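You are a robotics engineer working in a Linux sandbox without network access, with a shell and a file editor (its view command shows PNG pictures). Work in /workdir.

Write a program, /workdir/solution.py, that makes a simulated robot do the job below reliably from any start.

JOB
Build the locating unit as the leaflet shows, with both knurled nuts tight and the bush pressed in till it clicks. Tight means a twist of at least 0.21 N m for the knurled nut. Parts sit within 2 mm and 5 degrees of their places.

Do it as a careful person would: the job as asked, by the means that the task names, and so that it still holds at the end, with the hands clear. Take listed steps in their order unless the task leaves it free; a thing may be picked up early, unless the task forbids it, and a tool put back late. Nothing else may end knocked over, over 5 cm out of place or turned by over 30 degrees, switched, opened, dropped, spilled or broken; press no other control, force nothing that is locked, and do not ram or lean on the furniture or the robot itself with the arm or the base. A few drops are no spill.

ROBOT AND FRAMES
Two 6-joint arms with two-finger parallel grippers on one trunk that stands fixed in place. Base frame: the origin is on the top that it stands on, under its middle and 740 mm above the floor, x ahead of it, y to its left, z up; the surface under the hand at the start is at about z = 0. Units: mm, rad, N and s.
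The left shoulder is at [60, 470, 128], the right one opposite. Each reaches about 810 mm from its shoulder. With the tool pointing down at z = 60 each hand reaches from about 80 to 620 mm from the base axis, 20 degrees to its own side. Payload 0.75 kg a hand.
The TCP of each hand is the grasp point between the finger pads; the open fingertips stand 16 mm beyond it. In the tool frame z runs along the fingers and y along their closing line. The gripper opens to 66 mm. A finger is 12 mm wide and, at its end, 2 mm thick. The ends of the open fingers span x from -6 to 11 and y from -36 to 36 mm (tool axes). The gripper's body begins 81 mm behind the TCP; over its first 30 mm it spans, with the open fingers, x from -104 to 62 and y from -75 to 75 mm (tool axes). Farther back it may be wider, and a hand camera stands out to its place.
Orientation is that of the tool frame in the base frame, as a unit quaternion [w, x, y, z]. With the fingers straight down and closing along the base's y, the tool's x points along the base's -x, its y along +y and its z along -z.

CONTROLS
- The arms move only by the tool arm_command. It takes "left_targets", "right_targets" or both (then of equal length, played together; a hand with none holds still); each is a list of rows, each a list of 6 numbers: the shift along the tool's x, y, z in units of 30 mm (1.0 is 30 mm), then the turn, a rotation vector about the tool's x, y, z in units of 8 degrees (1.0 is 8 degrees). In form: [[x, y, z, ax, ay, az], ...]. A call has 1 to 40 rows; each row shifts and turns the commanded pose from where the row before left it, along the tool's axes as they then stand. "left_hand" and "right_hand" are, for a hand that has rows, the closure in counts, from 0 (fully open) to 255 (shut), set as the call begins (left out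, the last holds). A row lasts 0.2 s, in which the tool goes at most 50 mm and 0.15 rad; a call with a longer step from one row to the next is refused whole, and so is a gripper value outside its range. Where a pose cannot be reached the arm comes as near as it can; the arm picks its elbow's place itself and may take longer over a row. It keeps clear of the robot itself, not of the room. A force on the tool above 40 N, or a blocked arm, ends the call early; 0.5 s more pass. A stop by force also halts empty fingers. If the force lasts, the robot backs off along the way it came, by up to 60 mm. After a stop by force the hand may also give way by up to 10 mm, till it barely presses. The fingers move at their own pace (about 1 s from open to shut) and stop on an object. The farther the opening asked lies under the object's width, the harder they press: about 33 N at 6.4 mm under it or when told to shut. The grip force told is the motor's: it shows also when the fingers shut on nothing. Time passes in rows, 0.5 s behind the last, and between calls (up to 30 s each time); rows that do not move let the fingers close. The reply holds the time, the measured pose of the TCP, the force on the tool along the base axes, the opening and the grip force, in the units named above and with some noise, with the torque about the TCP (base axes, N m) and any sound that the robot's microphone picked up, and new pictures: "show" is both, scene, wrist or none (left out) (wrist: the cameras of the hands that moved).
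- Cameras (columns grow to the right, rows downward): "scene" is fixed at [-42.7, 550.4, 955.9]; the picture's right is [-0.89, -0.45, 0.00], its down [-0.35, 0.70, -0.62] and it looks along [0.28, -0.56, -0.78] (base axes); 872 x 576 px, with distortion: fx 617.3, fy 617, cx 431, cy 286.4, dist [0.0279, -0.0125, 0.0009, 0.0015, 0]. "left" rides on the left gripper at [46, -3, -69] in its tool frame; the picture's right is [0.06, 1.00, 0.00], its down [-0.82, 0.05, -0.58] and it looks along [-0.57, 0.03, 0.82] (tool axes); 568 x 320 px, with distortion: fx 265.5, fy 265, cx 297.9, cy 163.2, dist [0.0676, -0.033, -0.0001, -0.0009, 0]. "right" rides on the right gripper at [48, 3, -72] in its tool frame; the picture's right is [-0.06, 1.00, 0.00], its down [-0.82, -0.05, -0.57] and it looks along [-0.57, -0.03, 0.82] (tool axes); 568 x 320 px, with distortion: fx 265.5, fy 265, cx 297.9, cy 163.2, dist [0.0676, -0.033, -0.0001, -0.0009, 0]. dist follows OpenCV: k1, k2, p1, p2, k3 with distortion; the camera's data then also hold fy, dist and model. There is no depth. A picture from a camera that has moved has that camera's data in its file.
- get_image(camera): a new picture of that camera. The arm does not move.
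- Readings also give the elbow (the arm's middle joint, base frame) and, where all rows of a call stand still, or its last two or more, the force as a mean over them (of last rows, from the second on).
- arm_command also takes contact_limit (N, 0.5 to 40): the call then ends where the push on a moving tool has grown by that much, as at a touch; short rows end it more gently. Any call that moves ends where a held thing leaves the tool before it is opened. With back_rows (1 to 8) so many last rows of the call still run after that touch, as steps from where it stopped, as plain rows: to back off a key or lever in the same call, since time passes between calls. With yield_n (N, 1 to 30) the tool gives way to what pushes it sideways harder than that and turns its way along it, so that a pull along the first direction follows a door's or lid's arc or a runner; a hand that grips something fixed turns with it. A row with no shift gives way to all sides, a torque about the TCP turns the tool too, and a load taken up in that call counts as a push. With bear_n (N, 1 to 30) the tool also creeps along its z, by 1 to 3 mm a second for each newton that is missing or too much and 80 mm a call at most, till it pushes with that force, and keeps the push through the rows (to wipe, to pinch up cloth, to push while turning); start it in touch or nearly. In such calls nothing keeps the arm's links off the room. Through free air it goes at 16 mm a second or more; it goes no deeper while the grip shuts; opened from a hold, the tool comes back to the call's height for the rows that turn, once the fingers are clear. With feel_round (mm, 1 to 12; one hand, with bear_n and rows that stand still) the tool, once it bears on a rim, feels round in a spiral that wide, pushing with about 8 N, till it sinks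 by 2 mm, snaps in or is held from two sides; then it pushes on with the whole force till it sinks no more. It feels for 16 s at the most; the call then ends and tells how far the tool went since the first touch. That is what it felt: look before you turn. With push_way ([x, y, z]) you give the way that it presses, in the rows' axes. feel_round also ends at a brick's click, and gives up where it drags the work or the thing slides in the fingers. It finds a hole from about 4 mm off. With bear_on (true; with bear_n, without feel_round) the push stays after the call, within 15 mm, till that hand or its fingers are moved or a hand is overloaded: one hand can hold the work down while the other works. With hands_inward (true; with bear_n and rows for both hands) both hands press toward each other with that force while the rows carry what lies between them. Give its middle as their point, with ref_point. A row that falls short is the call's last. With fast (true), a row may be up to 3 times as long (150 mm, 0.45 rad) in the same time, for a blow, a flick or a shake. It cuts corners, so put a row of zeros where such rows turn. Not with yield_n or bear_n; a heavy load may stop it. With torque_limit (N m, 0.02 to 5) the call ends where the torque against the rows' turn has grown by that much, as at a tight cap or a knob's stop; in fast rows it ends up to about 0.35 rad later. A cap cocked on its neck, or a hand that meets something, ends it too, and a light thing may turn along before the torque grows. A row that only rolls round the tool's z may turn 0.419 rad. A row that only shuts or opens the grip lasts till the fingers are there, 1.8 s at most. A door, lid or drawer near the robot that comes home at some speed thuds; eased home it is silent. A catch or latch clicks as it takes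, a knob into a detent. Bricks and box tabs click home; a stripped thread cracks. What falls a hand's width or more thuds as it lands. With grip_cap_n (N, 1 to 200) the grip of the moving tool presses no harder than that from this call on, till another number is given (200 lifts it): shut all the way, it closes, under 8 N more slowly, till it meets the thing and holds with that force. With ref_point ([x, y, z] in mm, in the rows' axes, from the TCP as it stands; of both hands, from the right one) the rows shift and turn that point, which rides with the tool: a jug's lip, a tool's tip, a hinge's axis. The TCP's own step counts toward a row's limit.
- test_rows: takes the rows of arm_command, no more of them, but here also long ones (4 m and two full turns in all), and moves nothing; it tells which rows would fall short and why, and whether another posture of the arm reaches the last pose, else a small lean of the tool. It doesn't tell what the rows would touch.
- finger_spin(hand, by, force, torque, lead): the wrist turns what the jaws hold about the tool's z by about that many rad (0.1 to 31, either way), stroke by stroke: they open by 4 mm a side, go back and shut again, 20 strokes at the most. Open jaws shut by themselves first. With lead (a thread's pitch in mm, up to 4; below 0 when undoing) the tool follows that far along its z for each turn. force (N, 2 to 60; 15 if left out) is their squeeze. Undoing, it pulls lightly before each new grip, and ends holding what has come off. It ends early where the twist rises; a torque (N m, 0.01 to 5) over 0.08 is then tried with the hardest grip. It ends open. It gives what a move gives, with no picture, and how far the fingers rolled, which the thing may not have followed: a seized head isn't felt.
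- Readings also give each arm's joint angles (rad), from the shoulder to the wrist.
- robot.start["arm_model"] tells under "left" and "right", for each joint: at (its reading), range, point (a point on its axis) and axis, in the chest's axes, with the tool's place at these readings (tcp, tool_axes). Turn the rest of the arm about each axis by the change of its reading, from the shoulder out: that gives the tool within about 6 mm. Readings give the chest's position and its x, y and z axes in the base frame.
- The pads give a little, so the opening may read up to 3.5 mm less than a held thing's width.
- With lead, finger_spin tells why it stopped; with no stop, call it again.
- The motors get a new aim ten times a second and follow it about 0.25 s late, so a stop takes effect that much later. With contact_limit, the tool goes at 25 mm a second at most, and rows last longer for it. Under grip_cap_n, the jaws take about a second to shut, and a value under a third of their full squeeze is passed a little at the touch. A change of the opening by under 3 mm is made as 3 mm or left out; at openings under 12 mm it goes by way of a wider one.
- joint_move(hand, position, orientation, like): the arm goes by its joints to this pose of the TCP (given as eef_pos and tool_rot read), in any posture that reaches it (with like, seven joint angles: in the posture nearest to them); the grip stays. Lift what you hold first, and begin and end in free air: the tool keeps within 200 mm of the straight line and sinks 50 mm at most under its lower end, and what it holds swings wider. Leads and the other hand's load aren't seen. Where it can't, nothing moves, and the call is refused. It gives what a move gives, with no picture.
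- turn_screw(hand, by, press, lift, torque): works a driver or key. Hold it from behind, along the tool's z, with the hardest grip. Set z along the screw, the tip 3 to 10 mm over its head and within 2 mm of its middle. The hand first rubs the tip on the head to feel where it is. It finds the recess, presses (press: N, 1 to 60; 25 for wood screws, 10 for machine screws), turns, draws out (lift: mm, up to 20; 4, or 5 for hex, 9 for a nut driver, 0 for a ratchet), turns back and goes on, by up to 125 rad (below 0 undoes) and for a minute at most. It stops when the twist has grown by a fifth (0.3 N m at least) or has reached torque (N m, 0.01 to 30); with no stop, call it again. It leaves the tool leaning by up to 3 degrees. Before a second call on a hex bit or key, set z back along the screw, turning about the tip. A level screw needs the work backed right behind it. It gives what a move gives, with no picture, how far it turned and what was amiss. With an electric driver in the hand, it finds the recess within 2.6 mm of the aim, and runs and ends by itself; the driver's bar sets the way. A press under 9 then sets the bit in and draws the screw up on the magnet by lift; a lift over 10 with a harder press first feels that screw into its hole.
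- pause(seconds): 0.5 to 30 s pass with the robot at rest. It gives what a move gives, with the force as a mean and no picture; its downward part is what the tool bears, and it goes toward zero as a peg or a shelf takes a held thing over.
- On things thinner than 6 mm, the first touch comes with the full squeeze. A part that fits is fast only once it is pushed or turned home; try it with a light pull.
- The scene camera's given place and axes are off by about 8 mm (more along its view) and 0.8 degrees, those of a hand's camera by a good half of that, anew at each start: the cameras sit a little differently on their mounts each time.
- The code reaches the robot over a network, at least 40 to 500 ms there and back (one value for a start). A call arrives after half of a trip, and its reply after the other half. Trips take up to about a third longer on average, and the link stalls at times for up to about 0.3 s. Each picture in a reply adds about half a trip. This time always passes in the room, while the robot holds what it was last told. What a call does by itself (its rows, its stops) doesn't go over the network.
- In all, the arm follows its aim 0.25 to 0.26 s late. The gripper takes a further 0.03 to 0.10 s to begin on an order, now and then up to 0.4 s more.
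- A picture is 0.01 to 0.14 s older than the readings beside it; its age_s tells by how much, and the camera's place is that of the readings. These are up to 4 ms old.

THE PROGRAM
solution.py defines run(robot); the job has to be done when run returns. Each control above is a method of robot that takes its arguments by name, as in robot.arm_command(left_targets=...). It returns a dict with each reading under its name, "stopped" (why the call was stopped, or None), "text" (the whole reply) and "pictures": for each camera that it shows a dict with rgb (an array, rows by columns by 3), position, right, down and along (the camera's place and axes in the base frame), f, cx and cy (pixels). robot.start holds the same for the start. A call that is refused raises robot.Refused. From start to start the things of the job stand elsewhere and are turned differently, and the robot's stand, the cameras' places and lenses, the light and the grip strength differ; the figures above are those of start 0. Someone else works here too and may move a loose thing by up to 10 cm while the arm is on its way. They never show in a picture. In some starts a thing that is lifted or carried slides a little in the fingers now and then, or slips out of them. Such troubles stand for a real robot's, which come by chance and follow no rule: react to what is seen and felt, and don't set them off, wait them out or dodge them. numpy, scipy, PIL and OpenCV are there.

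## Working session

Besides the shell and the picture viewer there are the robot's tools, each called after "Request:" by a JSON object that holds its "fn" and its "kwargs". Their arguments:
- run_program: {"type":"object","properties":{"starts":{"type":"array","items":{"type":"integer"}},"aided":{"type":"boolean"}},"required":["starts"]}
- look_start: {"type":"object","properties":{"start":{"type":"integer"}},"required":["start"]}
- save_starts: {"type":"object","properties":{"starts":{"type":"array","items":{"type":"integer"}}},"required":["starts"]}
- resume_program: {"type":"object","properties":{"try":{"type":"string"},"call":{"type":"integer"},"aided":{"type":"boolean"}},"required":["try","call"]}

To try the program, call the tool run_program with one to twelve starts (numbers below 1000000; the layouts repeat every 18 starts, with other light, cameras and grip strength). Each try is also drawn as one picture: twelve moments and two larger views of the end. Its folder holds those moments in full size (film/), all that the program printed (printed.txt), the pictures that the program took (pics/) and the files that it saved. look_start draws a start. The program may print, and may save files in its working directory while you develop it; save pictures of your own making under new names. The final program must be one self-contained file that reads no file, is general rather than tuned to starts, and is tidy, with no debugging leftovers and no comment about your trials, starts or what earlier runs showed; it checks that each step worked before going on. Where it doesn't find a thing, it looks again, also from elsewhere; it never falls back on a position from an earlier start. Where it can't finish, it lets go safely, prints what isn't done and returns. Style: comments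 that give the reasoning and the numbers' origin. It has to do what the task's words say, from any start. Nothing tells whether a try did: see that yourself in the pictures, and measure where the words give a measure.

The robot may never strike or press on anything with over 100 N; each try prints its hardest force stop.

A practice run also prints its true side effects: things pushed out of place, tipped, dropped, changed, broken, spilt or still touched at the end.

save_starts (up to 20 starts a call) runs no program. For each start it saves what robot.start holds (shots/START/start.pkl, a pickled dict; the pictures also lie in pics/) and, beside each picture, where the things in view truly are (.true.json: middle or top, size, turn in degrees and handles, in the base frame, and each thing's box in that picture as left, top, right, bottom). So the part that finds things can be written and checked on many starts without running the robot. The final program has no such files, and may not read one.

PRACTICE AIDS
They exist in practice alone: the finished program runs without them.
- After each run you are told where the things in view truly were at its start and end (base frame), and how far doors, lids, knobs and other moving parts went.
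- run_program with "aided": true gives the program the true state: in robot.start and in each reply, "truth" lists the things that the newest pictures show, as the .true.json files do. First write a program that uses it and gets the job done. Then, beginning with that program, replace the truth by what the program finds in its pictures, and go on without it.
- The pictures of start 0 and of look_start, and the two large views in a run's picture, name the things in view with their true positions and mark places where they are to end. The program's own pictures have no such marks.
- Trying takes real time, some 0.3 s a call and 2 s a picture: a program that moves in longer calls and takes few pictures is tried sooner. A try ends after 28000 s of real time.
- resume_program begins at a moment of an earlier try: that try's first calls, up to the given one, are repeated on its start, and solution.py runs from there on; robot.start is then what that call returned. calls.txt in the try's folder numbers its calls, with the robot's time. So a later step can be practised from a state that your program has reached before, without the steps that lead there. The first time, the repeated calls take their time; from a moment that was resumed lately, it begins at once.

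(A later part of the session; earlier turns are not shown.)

```bash
cd /workdir && cat src/e_arm.py src/f_plan.py
```

```text
# ---------------------------------------------------------------------------------------------- moving an arm

class Trouble(Exception):
    """A step can't go on as planned."""


def quaternion_matrix(q):
    w, axis = q[0], np.array(q[1:], float)
    return cv2.Rodrigues(unit(axis) * 2 * np.arctan2(np.linalg.norm(axis), w))[0]


def camera_pose(picture):
    u, _, v = np.linalg.svd(np.array([picture['right'], picture['down'], picture['along']]).T)
    return pose(picture['position'], u @ v)


def gripper_points(width):
    """Points on the gripper (tool frame) and the room that each needs. The fingertips' corners come first."""
    points = []
    # The fingers taper: their depth, their span in x, and their inner and outer faces from the opening.
    for z, low, high, inner, outer in ((15.5, -6, 9, 0, 2.5), (8, -6, 11, 0, 5.5), (0, -7, 12, 1, 9), (-9, -10, 14, 2, 13),
                                       (-18, -13, 16, 3, 18), (-30, -18, 22, 4, 30), (-45, -22, 25, 6, 40), (-62, -24, 25, 6, 42)):
        points += [(x, side * (width / 2 + y), z, 0 if z > -20 else 4)
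                   for side in (-1, 1) for y in (inner, outer) for x in (low, (low + high) / 2, high)]
    points += [(x, y, -81, 10) for x in (-28, 0, 28) for y in np.linspace(-75, 75, 9)]
    points += [(x, y, -71, 10) for x in (42, 60) for y in (-18, 0, 18)]
    points += [(x, y, -94, 10) for x in (-104, -85, -65, -45) for y in (-20, 0, 20)]
    points += [(x, 0, z, 35) for x, z in ((-85, -120), (-40, -130), (30, -115), (0, -160), (0, -200))]
    return np.array(points, float)


def ease(hand, q):
    """How far joint readings are from the nearest limit, in rad; below zero they are out of bounds.

    The ranges are those of arm_model, less a margin for friction. The elbow must stay bent, the wrist off
    its singular straight, and the robot refuses to swing an arm more than 77 degrees toward its mast.
    """
    waist = (-75.5 * DEG, 1.2) if hand == 'left' else (-1.2, 75.5 * DEG)
    low, high = np.array([waist, (-1.6, 1.17), (0.5, 2.9), (-2.0, 2.0), (0.3, 2.12), (-2.97, 2.97)]).T
    return np.minimum(q - low, high - q).min(-1)


class Arm:
    """Moves one arm to true poses and keeps its part of the filter up to date."""

    # What the joint offsets leave unexplained; it changes over some 150 mm of travel.
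    SLACK = spread(0.4, 0.5, 0.12, 0.12)

    def __init__(self, robot, world, hand):
        self.robot, self.world, self.hand = robot, world, hand
        self.joints = world.put(Joints(hand), np.eye(4), np.array([2, 2, 2, 3, 3, 5]) * DEG)
        self.tool = world.put(Thing(), np.eye(4), self.SLACK, self.joints)
        mount = inverse(self._read_pose(robot.start)) @ camera_pose(robot.start['pictures'][hand])
        self.camera = world.put(Thing(), mount, spread(4.5, 9, 0.45, 0.45), self.tool)
        self.joints.reading = joints_for(hand, self._read_pose(robot.start))
        self.held, self.grip, self.heard = None, None, ''
        self.note(robot.start)
        self._lose_track()

    def _read_pose(self, reply):
        return pose(reply[self.hand + '_eef_pos'], quaternion_matrix(reply[self.hand + '_tool_rot']))

    def note(self, reply):
        """Takes in a reply's readings."""
        reading = joints_for(self.hand, self._read_pose(reply))
        way = np.abs(reading - self.joints.reading) @ (450, 450, 300, 150, 150, 50) / 150
        keep = np.exp(-way / 2)
        self.tool.local = moved(np.eye(4), keep * between(np.eye(4), self.tool.local))
        self.world.fade(self.tool, keep, np.sqrt(1 - keep ** 2) * self.SLACK)
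        self.world.fade(self.joints, 1, np.full(6, 0.02 * DEG * np.sqrt(way)))
        self.joints.reading, self.reply, self.width = reading, reply, reply[self.hand + '_width']
        self.heard += str(reply.get('heard') or '')

    def _lose_track(self):
        """Rows add to the commanded pose, which can't be read; some calls change it by an unknown amount."""
        self.goal, self.command, self.on_track = self.joints.reading, self._read_pose(self.reply), False
        self.way, self.bias = np.zeros(6), self._friction(self.goal)[0]

    def regain_track(self):
        """A joint move to where the arm is sets the commanded pose outright. For free air only."""
        if not self.on_track:
            place, rotation = (list(self.reply[self.hand + name]) for name in ('_eef_pos', '_tool_rot'))
            like = list(self.reply[self.hand + '_joint angles'])
            try:
                reply = self.robot.joint_move(hand=self.hand, position=place, orientation=rotation, like=like)
            except self.robot.Refused:
                return
            self._lose_track()
            self.on_track = not reply['stopped']
            self.note(reply)

    def reading_for(self, tool):
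        return (joints_for(self.hand, tool @ inverse(self.tool.local)) - self.joints.offsets + np.pi) % (2 * np.pi) - np.pi

    def pose_at(self, reading):
        return forward(self.hand, reading + self.joints.offsets) @ self.tool.local

    @property
    def aim(self):
        """Where the tool is meant to be."""
        return self.pose_at(self.goal)

    @property
    def holding(self):
        """The pads give by up to 3.5 mm; fingers that are closer than that have lost their part."""
        return self.width > self.grip.width - 5

    def _friction(self, q):
        """How far each joint sags under gravity, and how far friction makes it trail; fitted to test moves."""
        _, points, tool = links(self.hand, q)
        elbow, wrist, hand = (np.hypot(*(p - SHOULDER[self.hand])[:2]) for p in (points[2], points[3], tool[:3, 3] - 100 * tool[:3, 2]))
        moment = 9.81e-3 * (0.5 * elbow * np.sign(q[1] + ELBOW_OFFSET) + 0.5 * wrist + 0.9 * hand)
        return np.array([0, 3.2 * moment, 6, 0, 3, 0]) * 1e-3, np.array([2.5, 1.9 * moment + 4.5, 6.5, 3, 3, 3]) * 1e-3

    def follow(self, path, opening=None, look=False, **options):
        """Leads the joints through a list of readings, a row or more for each. Gives a view if asked."""
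        commands = []
        for q in path:
            self.way = np.where(abs(q - self.goal) > 4e-4, np.sign(q - self.goal), self.way)
            sag, trail = self._friction(q)
            self.goal = q
            commands.append(q - sag + self.way * trail + self.bias)
        rows, last = [], joints_for(self.hand, self.command)
        for q in commands:
            # A row that only rolls the wrist may be nearly three times as long as another.
            most = 0.41 if abs(q - last)[:5].max() < 1e-7 else 0.14
            for count in itertools.count(int(abs(q - last).max() / 0.41) + 1):
                poses = [self.command] + [forward(self.hand, last + (q - last) * (i + 1) / count) for i in range(count)]
                steps = np.array([between(a, b) for a, b in zip(poses, poses[1:])])
                if np.linalg.norm(steps[:, :3], axis=1).max() < 40 and np.linalg.norm(steps[:, 3:], axis=1).max() < most:
                    break
            rows += (steps / np.repeat([30, 8 * DEG], 3)).round(6).tolist()
            self.command, last = poses[-1], q
        rows += [[0.0] * 6] * (2 if look else 1)
        if opening is not None:
            options[self.hand + '_hand'] = int(np.clip(round(255 * (1 - opening / 66.4)), 0, 255))
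        for first in range(0, len(rows), 40):
            show = 'wrist' if look and first + 40 >= len(rows) else 'none'
            reply = self.robot.arm_command(**{self.hand + '_targets': rows[first:first + 40]}, show=show, **options)
            self.note(reply)
            if reply['stopped'] or 'out of reach' in reply['text']:
                self._lose_track()
                raise Trouble(f"the {self.hand} arm was stopped: {reply['stopped'] or 'out of reach'}")
        return self._view(reply) if look else None

    def _view(self, reply):
        view = self.world.view(reply['pictures'][self.hand], self.camera)
        view.mask_fingers(inverse(self.camera.local), self.width)
        return view

    def find_fingers(self, view):
        """Corrects the camera's mount on the fingers. Only a clean fit counts, as they have inner edges too."""
        self.world.track(view.with_fingers(), self.tool, fingers(self.width), quality=0.87)
        view.mask_fingers(inverse(self.camera.local), self.width)

    def look(self):
        return self.follow([], look=True)

    def line(self, start, end, step):
        """Readings along a straight line between two tool poses."""
        twist = between(start, end)
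        count = int(max(np.linalg.norm(twist[:3]), 300 * np.linalg.norm(twist[3:])) / step) + 1
        return [self.reading_for(moved(start, twist * (i + 1) / count)) for i in range(count)]

    def glide(self, target, step=3, **options):
        return self.follow(self.line(self.aim, target, step), **options)

    def approach(self, target, beyond=0, **options):
        """Comes down on a pose from 14 mm over it, and on by so much.

        Where a joint sticks depends on how it came, so each is brought in over a fresh stroke and always the
        same way; the error that is left then repeats itself and can be taken out.
        """
        over = self.reading_for(raised(target, 14))
        run_up = np.where(self.reading_for(target) - over < -2e-3, -1, 1) * np.array([6, 0, 0, 12, 0, 12]) * 1e-3
        path = self.line(self.aim, self.pose_at(over - run_up), 15) + [over - run_up, over - run_up / 2, over]
        return self.follow(path + self.line(raised(target, 14), raised(target, -beyond), 3.5), **options)

    def learn(self):
        """Takes out most of the error that the last move in free air has left; the rest of it is chance."""
        self.bias = self.bias + 0.7 * np.clip(self.goal - self.joints.reading, -0.025, 0.025)

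    def roll(self, angle, **options):
        """Rolls the wrist to a reading, with the other joints as they are."""
        return self.follow([self.goal, np.r_[self.goal[:5], angle]], **options)

    @property
    def twist(self):
        """The torque against a clockwise roll. It comes from the roll's own motor, which has little friction."""
        return -np.dot(self.reply[self.hand + '_wrist_torque'], self._read_pose(self.reply)[:3, 2])

    def room(self, tool, width, solids, cargo=None):
        """The least free room around the gripper, and around what it holds, at a pose."""
        points = gripper_points(width) if cargo is None else np.vstack([gripper_points(width), cargo])
        places = apply(tool, points[:, :3])
        return (np.minimum(solids.distance(places), places[:, 2] + 2) - points[:, 3]).min()

    def within_reach(self, tool):
        """The pose itself, or the same place with the tool leaning out as far as the reach needs."""
        out = tool[:2, 3] - SHOULDER[self.hand][:2]
        for lean in np.arange(0, 50, 2) * DEG:
            leant = pose(tool[:3, 3], cv2.Rodrigues(np.r_[unit(out)[::-1] * (1, -1), 0] * lean)[0] @ tool[:3, :3])
            reading = self.reading_for(leant)
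            if reading[2] > 0.55 and reading[4] < 2.1:
                break
        return leant

    def upright_path(self, tool, height):
        """Readings from a pose straight up to a height."""
        rises = np.linspace(0, max(height - tool[2, 3], 0), int(max(height - tool[2, 3], 0) / 18) + 2)
        return [self.reading_for(self.within_reach(raised(tool, rise))) for rise in rises]

    def travel(self, target, **options):
        """Goes up, across and down to a pose, at the lowest height that keeps well clear of everything."""
        solids, cargo = self.world.solids(without=[self.held]), None
        if self.held:
            edges = apply(self.held.local, self.held.shape.fixed_edges[::4, :3])
            cargo = np.c_[edges, np.zeros(len(edges))]
        width, routes = max(self.width, options.get('opening', 0)), []
        for height, tuck in itertools.product((0, 110, 140, 170, 200, 240, 290), (0, 0.5)):
            up, down = self.upright_path(self.aim, height), self.upright_path(target, height)[::-1]
            # Tucking the arm in on the way takes the hand past the leaflet.
            count = int((abs(down[0] - up[-1]) * (500, 500, 400, 250, 250, 240)).max() / 30) + 2
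            shares = np.linspace(0, 1, count)[:, None]
            across = up[-1] + shares * (down[0] - up[-1]) + tuck * np.sin(np.pi * shares) * (0, -0.6, 0.6, 0, 0, 0)
            finer = np.vstack([across, (across[1:] + across[:-1]) / 2])
            path = up + list(across[1:-1]) + down
            if ease(self.hand, np.array(path)).min() > min(ease(self.hand, self.goal), 0) - 0.03:
                routes.append((min(self.room(self.pose_at(q), width, solids, cargo) for q in finer), path))
                if routes[-1][0] > 18:
                    break
        room, path = max(routes, key=lambda route: route[0], default=(0, None))
        if room < 4:
            raise Trouble(f'the {self.hand} arm has no free way')
        self.bias = np.zeros(6)
        return self.follow([q for before, q in zip([self.goal] + path, path) if abs(q - before).max() > 1e-4], **options)

    def park(self):
        """Out to the arm's own side, clear of the other arm."""
        side = 1 if self.hand == 'left' else -1
        target = pose(SHOULDER[self.hand] + (210, side * 110, 200), rot_z(side * 0.48) @ DOWN)
        if np.linalg.norm(self.aim[:3, 3] - target[:3, 3]) > 40:
            self.travel(target)

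    def viewpoints(self, target, distance, tilt, turns):
        """Tool poses that show a place over the fingertips, from so far off and at that tilt from straight above."""
        sight = unit(np.array([-0.33, 0, 0.94]))
        out = heading(np.array(target[:2]) - SHOULDER[self.hand][:2])
        solids = self.world.solids(without=[self.held])
        for turn in turns:
            for lean in np.arange(0, 40, 5) * DEG:
                rotation = rot_z(out) @ rot_y(-lean) @ rot_z(turn * DEG) @ rot_y((19 - tilt) * DEG) @ DOWN
                tool = pose(target - rotation @ (self.camera.local[:3, 3] + distance * sight), rotation)
                if ease(self.hand, self.reading_for(tool)) > 0.03 and self.room(tool, 66, solids) > 25:
                    yield tool
                    break


# ---------------------------------------------------------------------------------------------- choosing a grasp

# For each part: the width that the fingers close on, the height on the part where they touch, and how far
# their tips reach past that point.
GRIPS = {
    'dowel': (12, 55, 8), 'riser': (40, 23, 8), 'blue shim': (40, 2.5, 4), 'red shim': (40, 1.5, 4),
    'retainer': (40, 8, 5), 'washer': (26, 2, 4), 'nut': (30, 13, 9.5), 'bush': (28, 15.5, 3.5),
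    'ring': (34, 7, 4.5), 'pin': (22.6, 46, 8),
}
STROKE = 2.8    # a nut is spun by rolling the wrist from minus this to plus this
LEANS = np.arange(-65, 66, 5) * DEG
RELAY = 4.5    # setting a part down on the way costs as much as leaning by 35 degrees at both ends
PLAY = 16    # the fingers open this much wider than a part, where there is room


class Grip:
    """How a kind of part is pinched: with so much play for the open fingers, and a plate so far off its middle."""

    def __init__(self, kind, play=PLAY, shift=0):
        self.kind, (self.width, height, past) = kind, GRIPS[kind]
        self.opening, self.pinch = self.width + play, pose((shift, 0, height))
        # The pads' middle is 2 mm off the tool's axis, but a nut has to lie on that axis to be spun.
        self.reach = pose((0 if kind == 'nut' else -2, 0, past - 16))

    def tool(self, lean):
        """The tool's pose in the part's frame. It leans about the closing line; below 0 its camera is on top."""
        return self.pinch @ pose(rotation=rot_y(-lean) @ DOWN) @ self.reach


class Holds:
    """The ways in which an arm can hold a part at a pose and lift it by rise: a table of costs by lean and turn.

    The fingers need so much room when the part is raised by clear. With a roll, the wrist should be near it.
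    """

    def __init__(self, arm, grip, where, solids, rise, clear=5, least_room=3, roll=None):
        self.arm, self.grip, self.where, self.solids = arm, grip, where, solids
        self.rise, self.clear, self.least_room = rise, clear, least_room
        self.turns = np.arange(0, 2 * np.pi, SHAPES[grip.kind].period or 10 * DEG)
        turned = where @ np.array([pose(rotation=rot_z(turn)) for turn in self.turns])
        self.tools = turned @ np.array([grip.tool(lean) for lean in LEANS])[:, None]
        readings = np.array([arm.reading_for(raised(self.tools, up)) for up in (0, rise)])
        margin, tilt = ease(arm.hand, readings).min(0), np.arccos(np.clip(-self.tools[..., 2, 2], -1, 1)) / DEG
        # Leaning with the camera low gives a flat view, which tells least about where things are.
        costs = tilt / np.where(self.tools[..., 2, 0] < 0, 15, 30) + 4 * np.maximum(0, 0.25 - margin) + 0.5 * abs(readings[0, ..., 3])
        costs += 0.1 * abs(readings[0, ..., 5]) if roll is None else abs(readings[0, ..., 5] - roll) + np.where(LEANS, np.inf, 0)[:, None]
        self.costs = np.where((margin > 0) & (abs(self.tools[..., 2, 1]) < 0.12) & (tilt < 66), costs, np.inf)
        self.bounds, self.known = self.costs.min(1), {}

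    def best(self, index):
        """(cost, turn) of the best hold at one lean, now with the room around the hand and the camera's view."""
        if index not in self.known:
            rims = SHAPES[self.grip.kind].fixed_edges[:, :3]
            foot, best = apply(raised(self.where, self.rise - 15), rims[rims[:, 2] < rims[:, 2].min() + 1]), (np.inf, None)
            for k in np.argsort(self.costs[index]):
                cost, tool = self.costs[index, k], self.tools[index, k]
                if cost >= best[0]:
                    break
                room = self.arm.room(raised(tool, self.clear), self.grip.opening, self.solids)
                if room > self.least_room:
                    # The part's foot should be in sight as it enters or leaves its seat.
                    hidden = self.solids.hide(foot, apply(raised(tool, self.rise - 15), self.arm.camera.local[:3, 3]))
                    best = min(best, (cost + max(0, 10 - room) / 4 + 2 * hidden.mean(), self.turns[k]))
            self.known[index] = best
        return self.known[index]


class Plan:
    """Carries a part to a place in one grasp: the lean, and the turn about the part's axis at both ends."""

    def __init__(self, cost, part, place, arm, grip, lean, take_turn, put_turn):
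        self.cost, self.part, self.place, self.arm, self.grip = cost, part, place, arm, grip
        self.lean, self.take_turn, self.put_turn = lean, take_turn, put_turn


def carry(part, takes, puts, limit=np.inf):
    """The cheapest plan under a limit, given each arm's holds at the start and at the place; or None."""
    best = None
    for take, put in zip(takes, puts):
        for index in np.argsort(take.bounds + put.bounds):
            if take.bounds[index] + put.bounds[index] >= limit:
                break
            cost = put.best(index)[0]
            if cost + take.bounds[index] < limit and cost + take.best(index)[0] < limit:
                limit = cost + take.best(index)[0]
                best = Plan(limit, part, put.where, take.arm, take.grip, LEANS[index], take.best(index)[1], put.best(index)[1])
    return best


def free_spots(world, part, near):
    """Places on the bare top with room for a part and the fingers around it, the nearest and roomiest first."""
    spots = GRID[::5, ::5].reshape(-1, 3)
    bare = 5 * cv2.distanceTransform(cv2.medianBlur(world.bare.astype(np.uint8), 3), cv2.DIST_L2, 3)[::5, ::5].ravel()
    free = np.minimum(world.solids(without=[part]).distance(spots + (0, 0, 5)), bare + 8) - part.shape.radius
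    order = np.argsort(np.linalg.norm(spots - near, axis=1) - 2 * np.minimum(free, 60))
    return spots[order][free[order] > 28]


def plan_for(world, arms, part, place, depth):
    """The best way to a seat that lies so deep under its entry. It may lead to a spot where a hand takes it on."""
    solids, roll, best = world.solids(without=[part]), -STROKE if part.kind == 'nut' else None, None
    for play, shift in ((PLAY, 0), (9, 0), (9, 22), (9, -22))[:4 if part.shape.period else 2]:
        grip = Grip(part.kind, play, shift)
        takes = [Holds(arm, grip, part.pose, solids, 45) for arm in arms]
        puts = [Holds(arm, grip, place, solids, depth + 19, np.clip(depth - 5, 5, 9), 2, roll) for arm in arms]
        best = carry(part, takes, puts)
        for spot in free_spots(world, part, place[:3, 3])[:80]:
            limit = best.cost - RELAY if best else np.inf
            if limit < 1:
                break
            halts = [Holds(arm, grip, pose(spot, place[:3, :3]), solids, 45) for arm in arms]
            onward = carry(part, halts, puts, limit)
            first = onward and carry(part, takes, halts, limit - onward.cost)
            if first:
                first.cost += onward.cost + RELAY
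                best = first
        if best:
            break
    return best
```

```bash
cd /workdir && cat src/a_geometry.py src/b_shapes.py
```

```text
"""Builds the locating unit: dowels, riser, blue and red shim, retainer, washers, nuts, bush, ring, pin.

The arms' readings are off by several degrees while the fits have a few tenths of a millimetre of play, so
everything rests on the cameras. Each thing has a small model whose edges are fitted to the pictures, and one
Kalman filter holds the poses of all things together with the errors of the joints and of the camera mounts.
Before a part is put in, the part and its seat are measured in the same picture, where those errors cancel.

Units are mm, rad and N. A pose is a 4 x 4 matrix; a twist is a shift followed by a rotation vector.
"""
import itertools
from functools import cached_property

import cv2
import numpy as np

DEG = np.pi / 180
HANDS = ('left', 'right')


# ---------------------------------------------------------------------------------------------- rigid motions

def rot_y(angle):
    c, s = np.cos(angle), np.sin(angle)
    return np.stack([c, 0 * c, s, 0 * c, 1 + 0 * c, 0 * c, -s, 0 * c, c], -1).reshape(np.shape(c) + (3, 3))


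def rot_z(angle):
    c, s = np.cos(angle), np.sin(angle)
    return np.stack([c, -s, 0 * c, s, c, 0 * c, 0 * c, 0 * c, 1 + 0 * c], -1).reshape(np.shape(c) + (3, 3))


def pose(place=(0, 0, 0), rotation=np.eye(3)):
    matrix = np.eye(4)
    matrix[:3, :3], matrix[:3, 3] = rotation, place
    return matrix


def inverse(matrix):
    return pose(-matrix[:3, :3].T @ matrix[:3, 3], matrix[:3, :3].T)


def apply(matrix, points):
    return np.asarray(points, float) @ matrix[:3, :3].T + matrix[:3, 3]


def raised(matrix, height):
    return pose((0, 0, height)) @ matrix


def moved(matrix, twist):
    """The pose after a twist along its own axes."""
    return matrix @ pose(twist[:3], cv2.Rodrigues(np.array(twist[3:], float))[0])


def between(first, second):
    """The twist that takes the first pose to the second."""
    step = inverse(first) @ second
    return np.r_[step[:3, 3], cv2.Rodrigues(step[:3, :3].copy())[0].ravel()]


def adjoint(matrix):
    """Carries a small twist from a pose's own axes to those of its parent."""
    result = np.zeros((6, 6))
    result[:3, :3] = result[3:, 3:] = matrix[:3, :3]
    result[:3, 3:] = np.cross(matrix[:3, 3], matrix[:3, :3].T).T
    return result


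def heading(vector):
    return np.arctan2(vector[1], vector[0])


def unit(vectors):
    return vectors / (np.linalg.norm(vectors, axis=-1, keepdims=True) + 1e-12)


# ---------------------------------------------------------------------------------------------- the arms' build

DOWN = np.diag([-1.0, 1.0, -1.0])
SHOULDER = {'left': np.array([60.0, 470.0, 128.0]), 'right': np.array([60.0, -470.0, 128.0])}
# From robot.start['arm_model']: the elbow lies 300 mm along and 60 mm off the upper arm, the wrist 300 mm
# farther on, and the TCP 199.7 mm beyond the wrist.
UPPER_ARM, ELBOW_OFFSET, FOREARM, HAND = np.hypot(300, 60), np.arctan2(60, 300), 300.0, 199.7


def links(hand, q):
    """Each joint's axis and a point on it (waist, shoulder, elbow, forearm, pitch, roll), and the tool's pose."""
    waist = rot_z(q[0])
    elbow = SHOULDER[hand] + (waist @ rot_y(q[1] + ELBOW_OFFSET))[:, 2] * UPPER_ARM
    forearm = waist @ rot_y(q[1] + q[2]) @ rot_z(q[3])
    wrist = elbow + forearm[:, 2] * FOREARM
    tool = forearm @ rot_y(q[4]) @ rot_z(q[5])
    axes = np.array([waist[:, 2], waist[:, 1], waist[:, 1], forearm[:, 2], forearm[:, 1], tool[:, 2]])
    points = np.array([SHOULDER[hand], SHOULDER[hand], elbow, wrist, wrist, wrist])
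    return axes, points, pose(wrist + tool[:, 2] * HAND, tool)


def forward(hand, q):
    return links(hand, q)[2]


def joints_for(hand, tool):
    """Joint angles for a tool pose or an array of them, elbow up. Beyond the reach the arm is stretched out toward it."""
    x, y, z = np.moveaxis(tool[..., :3, 3] - tool[..., :3, 2] * HAND - SHOULDER[hand], -1, 0)
    bend = np.arccos(np.clip((x * x + y * y + z * z - UPPER_ARM ** 2 - FOREARM ** 2) / (2 * UPPER_ARM * FOREARM), -1, 1))
    upper = np.arctan2(np.hypot(x, y), z) - np.arctan2(FOREARM * np.sin(bend), UPPER_ARM + FOREARM * np.cos(bend))
    rest = (rot_z(np.arctan2(y, x)) @ rot_y(upper + bend)).swapaxes(-1, -2) @ tool[..., :3, :3]
    return np.stack([np.arctan2(y, x), upper - ELBOW_OFFSET, bend + ELBOW_OFFSET, np.arctan2(rest[..., 1, 2], rest[..., 0, 2]),
                     np.arccos(np.clip(rest[..., 2, 2], -1, 1)), np.arctan2(rest[..., 2, 1], -rest[..., 2, 0])], -1)


# ---------------------------------------------------------------------------------------------- models of the things

def line(start, end, spacing=3.5):
    """Edge samples, each a point and a tangent."""
    start, end = np.array(start, float), np.array(end, float)
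    count = max(2, round(np.linalg.norm(end - start) / spacing))
    along = (np.arange(count)[:, None] + 0.5) / count
    return np.c_[start + along * (end - start), np.tile(unit(end - start), (count, 1))]


def outline(corners, spacing=3.5):
    return np.vstack([line(a, b, spacing) for a, b in zip(corners, corners[1:] + corners[:1])])


def rectangle(half_x, half_y, z, x=0, spacing=3.5):
    return outline([(x + i * half_x, j * half_y, z) for i, j in ((-1, -1), (1, -1), (1, 1), (-1, 1))], spacing)


def circle(radius, z, x=0, y=0):
    angles = np.linspace(0, 2 * np.pi, max(16, round(3 * radius)), endpoint=False)
    c, s = np.cos(angles), np.sin(angles)
    return np.c_[x + radius * c, y + radius * s, z + 0 * c, -s, c, 0 * c]


def block(half_x, half_y, height, x=0):
    """A solid: its middle's pose, its half sizes, and whether it is round about its z."""
    return pose((x, 0, height / 2)), (half_x, half_y, height / 2), False


def cylinder(radius, bottom, top, x=0, y=0):
    return pose((x, y, (bottom + top) / 2)), (radius, radius, (top - bottom) / 2), True


class Solids:
    """Blocks and cylinders, for lines of sight and for distances."""

    def __init__(self, solids):
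        self.inverses = np.array([inverse(middle) for middle, _, _ in solids]).reshape(-1, 4, 4)
        self.halves = np.array([half for _, half, _ in solids], float).reshape(-1, 1, 3)
        self.round = np.array([is_round for _, _, is_round in solids], bool).reshape(-1, 1)

    def _local(self, points):
        return points @ self.inverses[:, :3, :3].transpose(0, 2, 1) + self.inverses[:, None, :3, 3]

    def hide(self, points, eye):
        """Which points are hidden from the eye. The solids are shrunk a little, so their own edges are not."""
        half = self.halves - 0.5
        start = self._local(points)
        way = self._local(eye[None]) - start + 1e-9
        one, other = (-half - start) / way, (half - start) / way
        enter, leave = np.minimum(one, other).max(2), np.maximum(one, other).min(2)
        square = (way[..., :2] ** 2).sum(2)
        nearest = -(start[..., :2] * way[..., :2]).sum(2) / square
        chord = np.sqrt(np.maximum(nearest ** 2 - ((start[..., :2] ** 2).sum(2) - half[..., 0] ** 2) / square, 0))
        enter = np.where(self.round, np.maximum(enter, nearest - chord), enter)
        leave = np.where(self.round, np.minimum(leave, nearest + chord), leave)
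        return (np.minimum(leave, 1) > np.maximum(enter, 0)).any(0)

    def distance(self, points):
        """From each point to the nearest solid; below zero inside."""
        local = self._local(points)
        out = np.abs(local) - self.halves
        radial = np.hypot(local[..., 0], local[..., 1]) - self.halves[..., 0]
        out[..., 0] = np.where(self.round, radial, out[..., 0])
        out[..., 1] = np.where(self.round, -1e3, out[..., 1])
        return (np.linalg.norm(np.maximum(out, 0), axis=2) + np.minimum(out.max(2), 0)).min(0, initial=1e3)


class Shape:
    """A thing's solids, edges and colour, with the origin in the middle of its underside.

    turned holds (x, y, profile of radii and heights) of its round portions, whose outline depends on the view;
    skin holds points that show its colour, beside points that don't; period is the turn after which it looks
    alike (0 if it is round); contrast scales how strong an edge has to be.
    """

    def __init__(self, solids=(), edges=(), turned=(), skin=(), beside=(), colour=None, period=0.0, contrast=1.0):
        self.solids, self.colour, self.period, self.contrast = list(solids), colour, period, contrast
        self.fixed_edges = np.vstack([np.zeros((0, 6)), *edges])
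        self.skin, self.beside = (np.vstack([np.zeros((0, 6)), *samples])[:, :3] for samples in (skin, beside))
        flanks = [np.zeros((0, 5))]
        for x, y, profile in turned:
            for (r0, z0), (r1, z1) in zip(profile, profile[1:]):
                if z1 > z0:
                    self.solids.append(cylinder(min(r0, r1), z0, z1, x, y))
                    flanks += [[x, y, r, z, (r1 - r0) / (z1 - z0)] for r, _, z, *_ in line((r0, 0, z0), (r1, 0, z1), 2.2)]
        self.flanks = np.vstack(flanks)
        self.body = Solids(self.solids)
        self.height = max([middle[2, 3] + half[2] for middle, half, _ in self.solids], default=0)
        self.radius = np.linalg.norm(self.fixed_edges[:, :2], axis=1).max(initial=0)

    def edges(self, eye):
        """The edge samples that the thing itself doesn't hide from an eye given in its own frame.

        A last column is 1 for a true edge and 0 for the outline of a round flank.
        """
        x, y, radius, z, slope = self.flanks.T
        grazing = (radius + slope * (eye[2] - z)) / (np.hypot(eye[0] - x, eye[1] - y) + 1e-9)
        samples = [np.c_[self.fixed_edges, np.ones(len(self.fixed_edges))]]
        for side in (-1, 1):
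            angle = np.arctan2(eye[1] - y, eye[0] - x) + side * np.arccos(np.clip(grazing, -1, 1))
            c, s = np.cos(angle), np.sin(angle)
            samples.append(np.c_[x + radius * c, y + radius * s, z, slope * c, slope * s, 1 + 0 * c, 0 * c][abs(grazing) < 0.9])
        samples = np.vstack(samples)
        return samples[~self.body.hide(samples[:, :3], eye)]


def plate(thickness, colour, marks=()):
    """The plates are 124 x 40 mm, with holes for the studs and the dowels."""
    holes = [circle(radius, thickness, side * x) for side in (-1, 1) for x, radius in ((STUD_Y, 5.7), (DOWEL_Y, 6.3))]
    corners = [line((x, y, 0), (x, y, thickness)) for x in (-61.9, 61.9) for y in (-19.9, 19.9)]
    return Shape([block(62, 20, thickness)], [rectangle(62, 20, thickness), rectangle(61.5, 19.5, 0), *corners, *holes, *marks],
                 skin=[line((-60, y, thickness), (60, y, thickness), 10) for y in (-14, 14)], colour=colour, period=np.pi)


def round_part(profile, rims, skin, colour):
    return Shape(edges=[circle(*rim) for rim in rims], turned=[(0, 0, profile)],
                 skin=[circle(*ring) for ring in skin], colour=colour)


def leaflet():
    """A sheet of 421 x 303 mm leaning back by 30 degrees on a prop; the origin is under the sheet's middle."""
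    sheet, prop = pose((-76, 0, 2), rot_y(30 * DEG)), pose((117, 0, 0), rot_y(-9 * DEG))
    face = [tuple(corner) for corner in apply(sheet, [(0, -210.5, 0), (0, 210.5, 0), (0, 210.5, 303), (0, -210.5, 303)])]
    slabs = [(sheet @ pose((10, 0, 151)), (10, 210, 151), False), (prop @ pose((-10, 0, 132)), (10, 210, 132), False)]
    return Shape(slabs, [outline(face, 9)], colour='white', period=2 * np.pi, contrast=1.5, beside=[line((-95, -200, 0), (-95, 200, 0), 20)],
                 skin=[line(*apply(sheet, [(-1, -200, up), (-1, 200, up)]), 40) for up in (30, 120, 210, 285)])


# All sizes were measured by fitting these models to close pictures from many sides.
BASE_TOP, BOARD_TOP, RAIL_TOP, STUD_TOP = 24.0, 22.0, 20.0, 90.0
DOWEL_Y, STUD_Y = 26.0, 48.0
SHAPES = {
    'base': Shape([block(54.5, 89.5, BASE_TOP)],
                  [rectangle(54.3, 89.2, BASE_TOP), rectangle(54.6, 89.5, 0, spacing=7), rectangle(6.9, 45, BASE_TOP, -42.1)]
                  + [circle(6.5, BASE_TOP, 0, y) for y in (-DOWEL_Y, DOWEL_Y)]
                  + [circle(3.9, STUD_TOP, 0, y) for y in (-STUD_Y, STUD_Y)]
                  + [circle(5, 28.3, x, y) for x in (-41, 41) for y in (-76, 76)],
                  turned=[(0, y, [(4.8, BASE_TOP), (4.8, STUD_TOP)]) for y in (-STUD_Y, STUD_Y)],
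                  skin=[rectangle(27, 82, BASE_TOP, spacing=15), line((48, -60, BASE_TOP), (48, 60, BASE_TOP), 15)],
                  colour='steel', period=2 * np.pi),
    'board': Shape([block(130, 75, BOARD_TOP)], [rectangle(129.6, 74.6, BOARD_TOP, spacing=6), rectangle(129.6, 74.4, 0, spacing=12)],
                   skin=[rectangle(122, 67, BOARD_TOP, spacing=25), line((-100, 0, BOARD_TOP), (100, 0, BOARD_TOP), 25)],
                   beside=[rectangle(145, 90, 0, spacing=25)], colour='white', period=np.pi),
    'leaflet': leaflet(),
    'rails': Shape([block(5, 38, RAIL_TOP, x) for x in (-33, 33)]),
    'riser': plate(30, 'yellow'),
    'blue shim': plate(5, 'blue'),
    'green shim': plate(4, 'green'),
    'red shim': plate(3, 'red'),
    'retainer': plate(14, 'black', [circle(11.5, 14), circle(14.85, 14.5), circle(18, 14.5)]),
    'dowel': round_part([(5.9, 0), (5.9, 65)], [(5.9, 1), (4.9, 65)], [(6, 35), (6, 55)], 'steel'),
    'washer': round_part([(12.8, 0), (12.8, 4)], [(12.8, 0.5), (12.7, 3.9), (5.7, 4)], [(9.5, 4)], 'steel'),
    'nut': round_part([(11, 0), (11, 7), (15.05, 7), (15.05, 20)], [(15.05, 7), (14.7, 20), (5.4, 20)], [(10, 20), (15.1, 13)], 'black'),
    'bush': round_part([(11.3, 0), (11.3, 13.5), (13.8, 13.5), (13.8, 17)], [(11.3, 1.2), (13.7, 17), (8.5, 17)],
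                       [(11, 17), (11.3, 6)], 'brass'),
    'ring': round_part([(16.9, 0), (16.9, 12)], [(16.85, 0), (16.85, 11.7), (8.4, 11.7)], [(12.7, 12)], 'orange'),
    'pin': round_part([(7.7, 0), (7.7, 27), (11.45, 27), (11.45, 56), (9, 66), (4, 74)], [(7.7, 0), (11.45, 27), (4, 74)],
                      [(11.45, 45), (10.2, 61), (6.5, 70)], 'polished'),
}
# The robot's own stand: the camera mast at the origin, and each arm's foot plate and turret.
STAND = [cylinder(50, 0, 50), cylinder(35, 50, 400, -10)] + [
    cylinder(radius, 0, top, *SHOULDER[hand][:2]) for hand in HANDS for radius, top in ((105, 15), (70, 130))]


def finger_outline(width, side):
    """A finger as its hand's camera sees it (tool frame): down its back, round its tip and up its inner edge."""
    corners = np.array([(14.79, 14.87, -15), (9.01, 2.17, 14), (7.5, 0, 15.35), (0, 0, 15.1), (-1.38, 0, 14), (-21.18, 5.53, -40)])
    return (corners + (0, width / 2, 0)) * (1, side, 1)


def fingers(width):
    outlines = [finger_outline(width, side) for side in (-1, 1)]
    return Shape(edges=[line(corners[i], corners[i + 1], 1.5) for corners in outlines for i in (0, 2, 4)], contrast=4)
```

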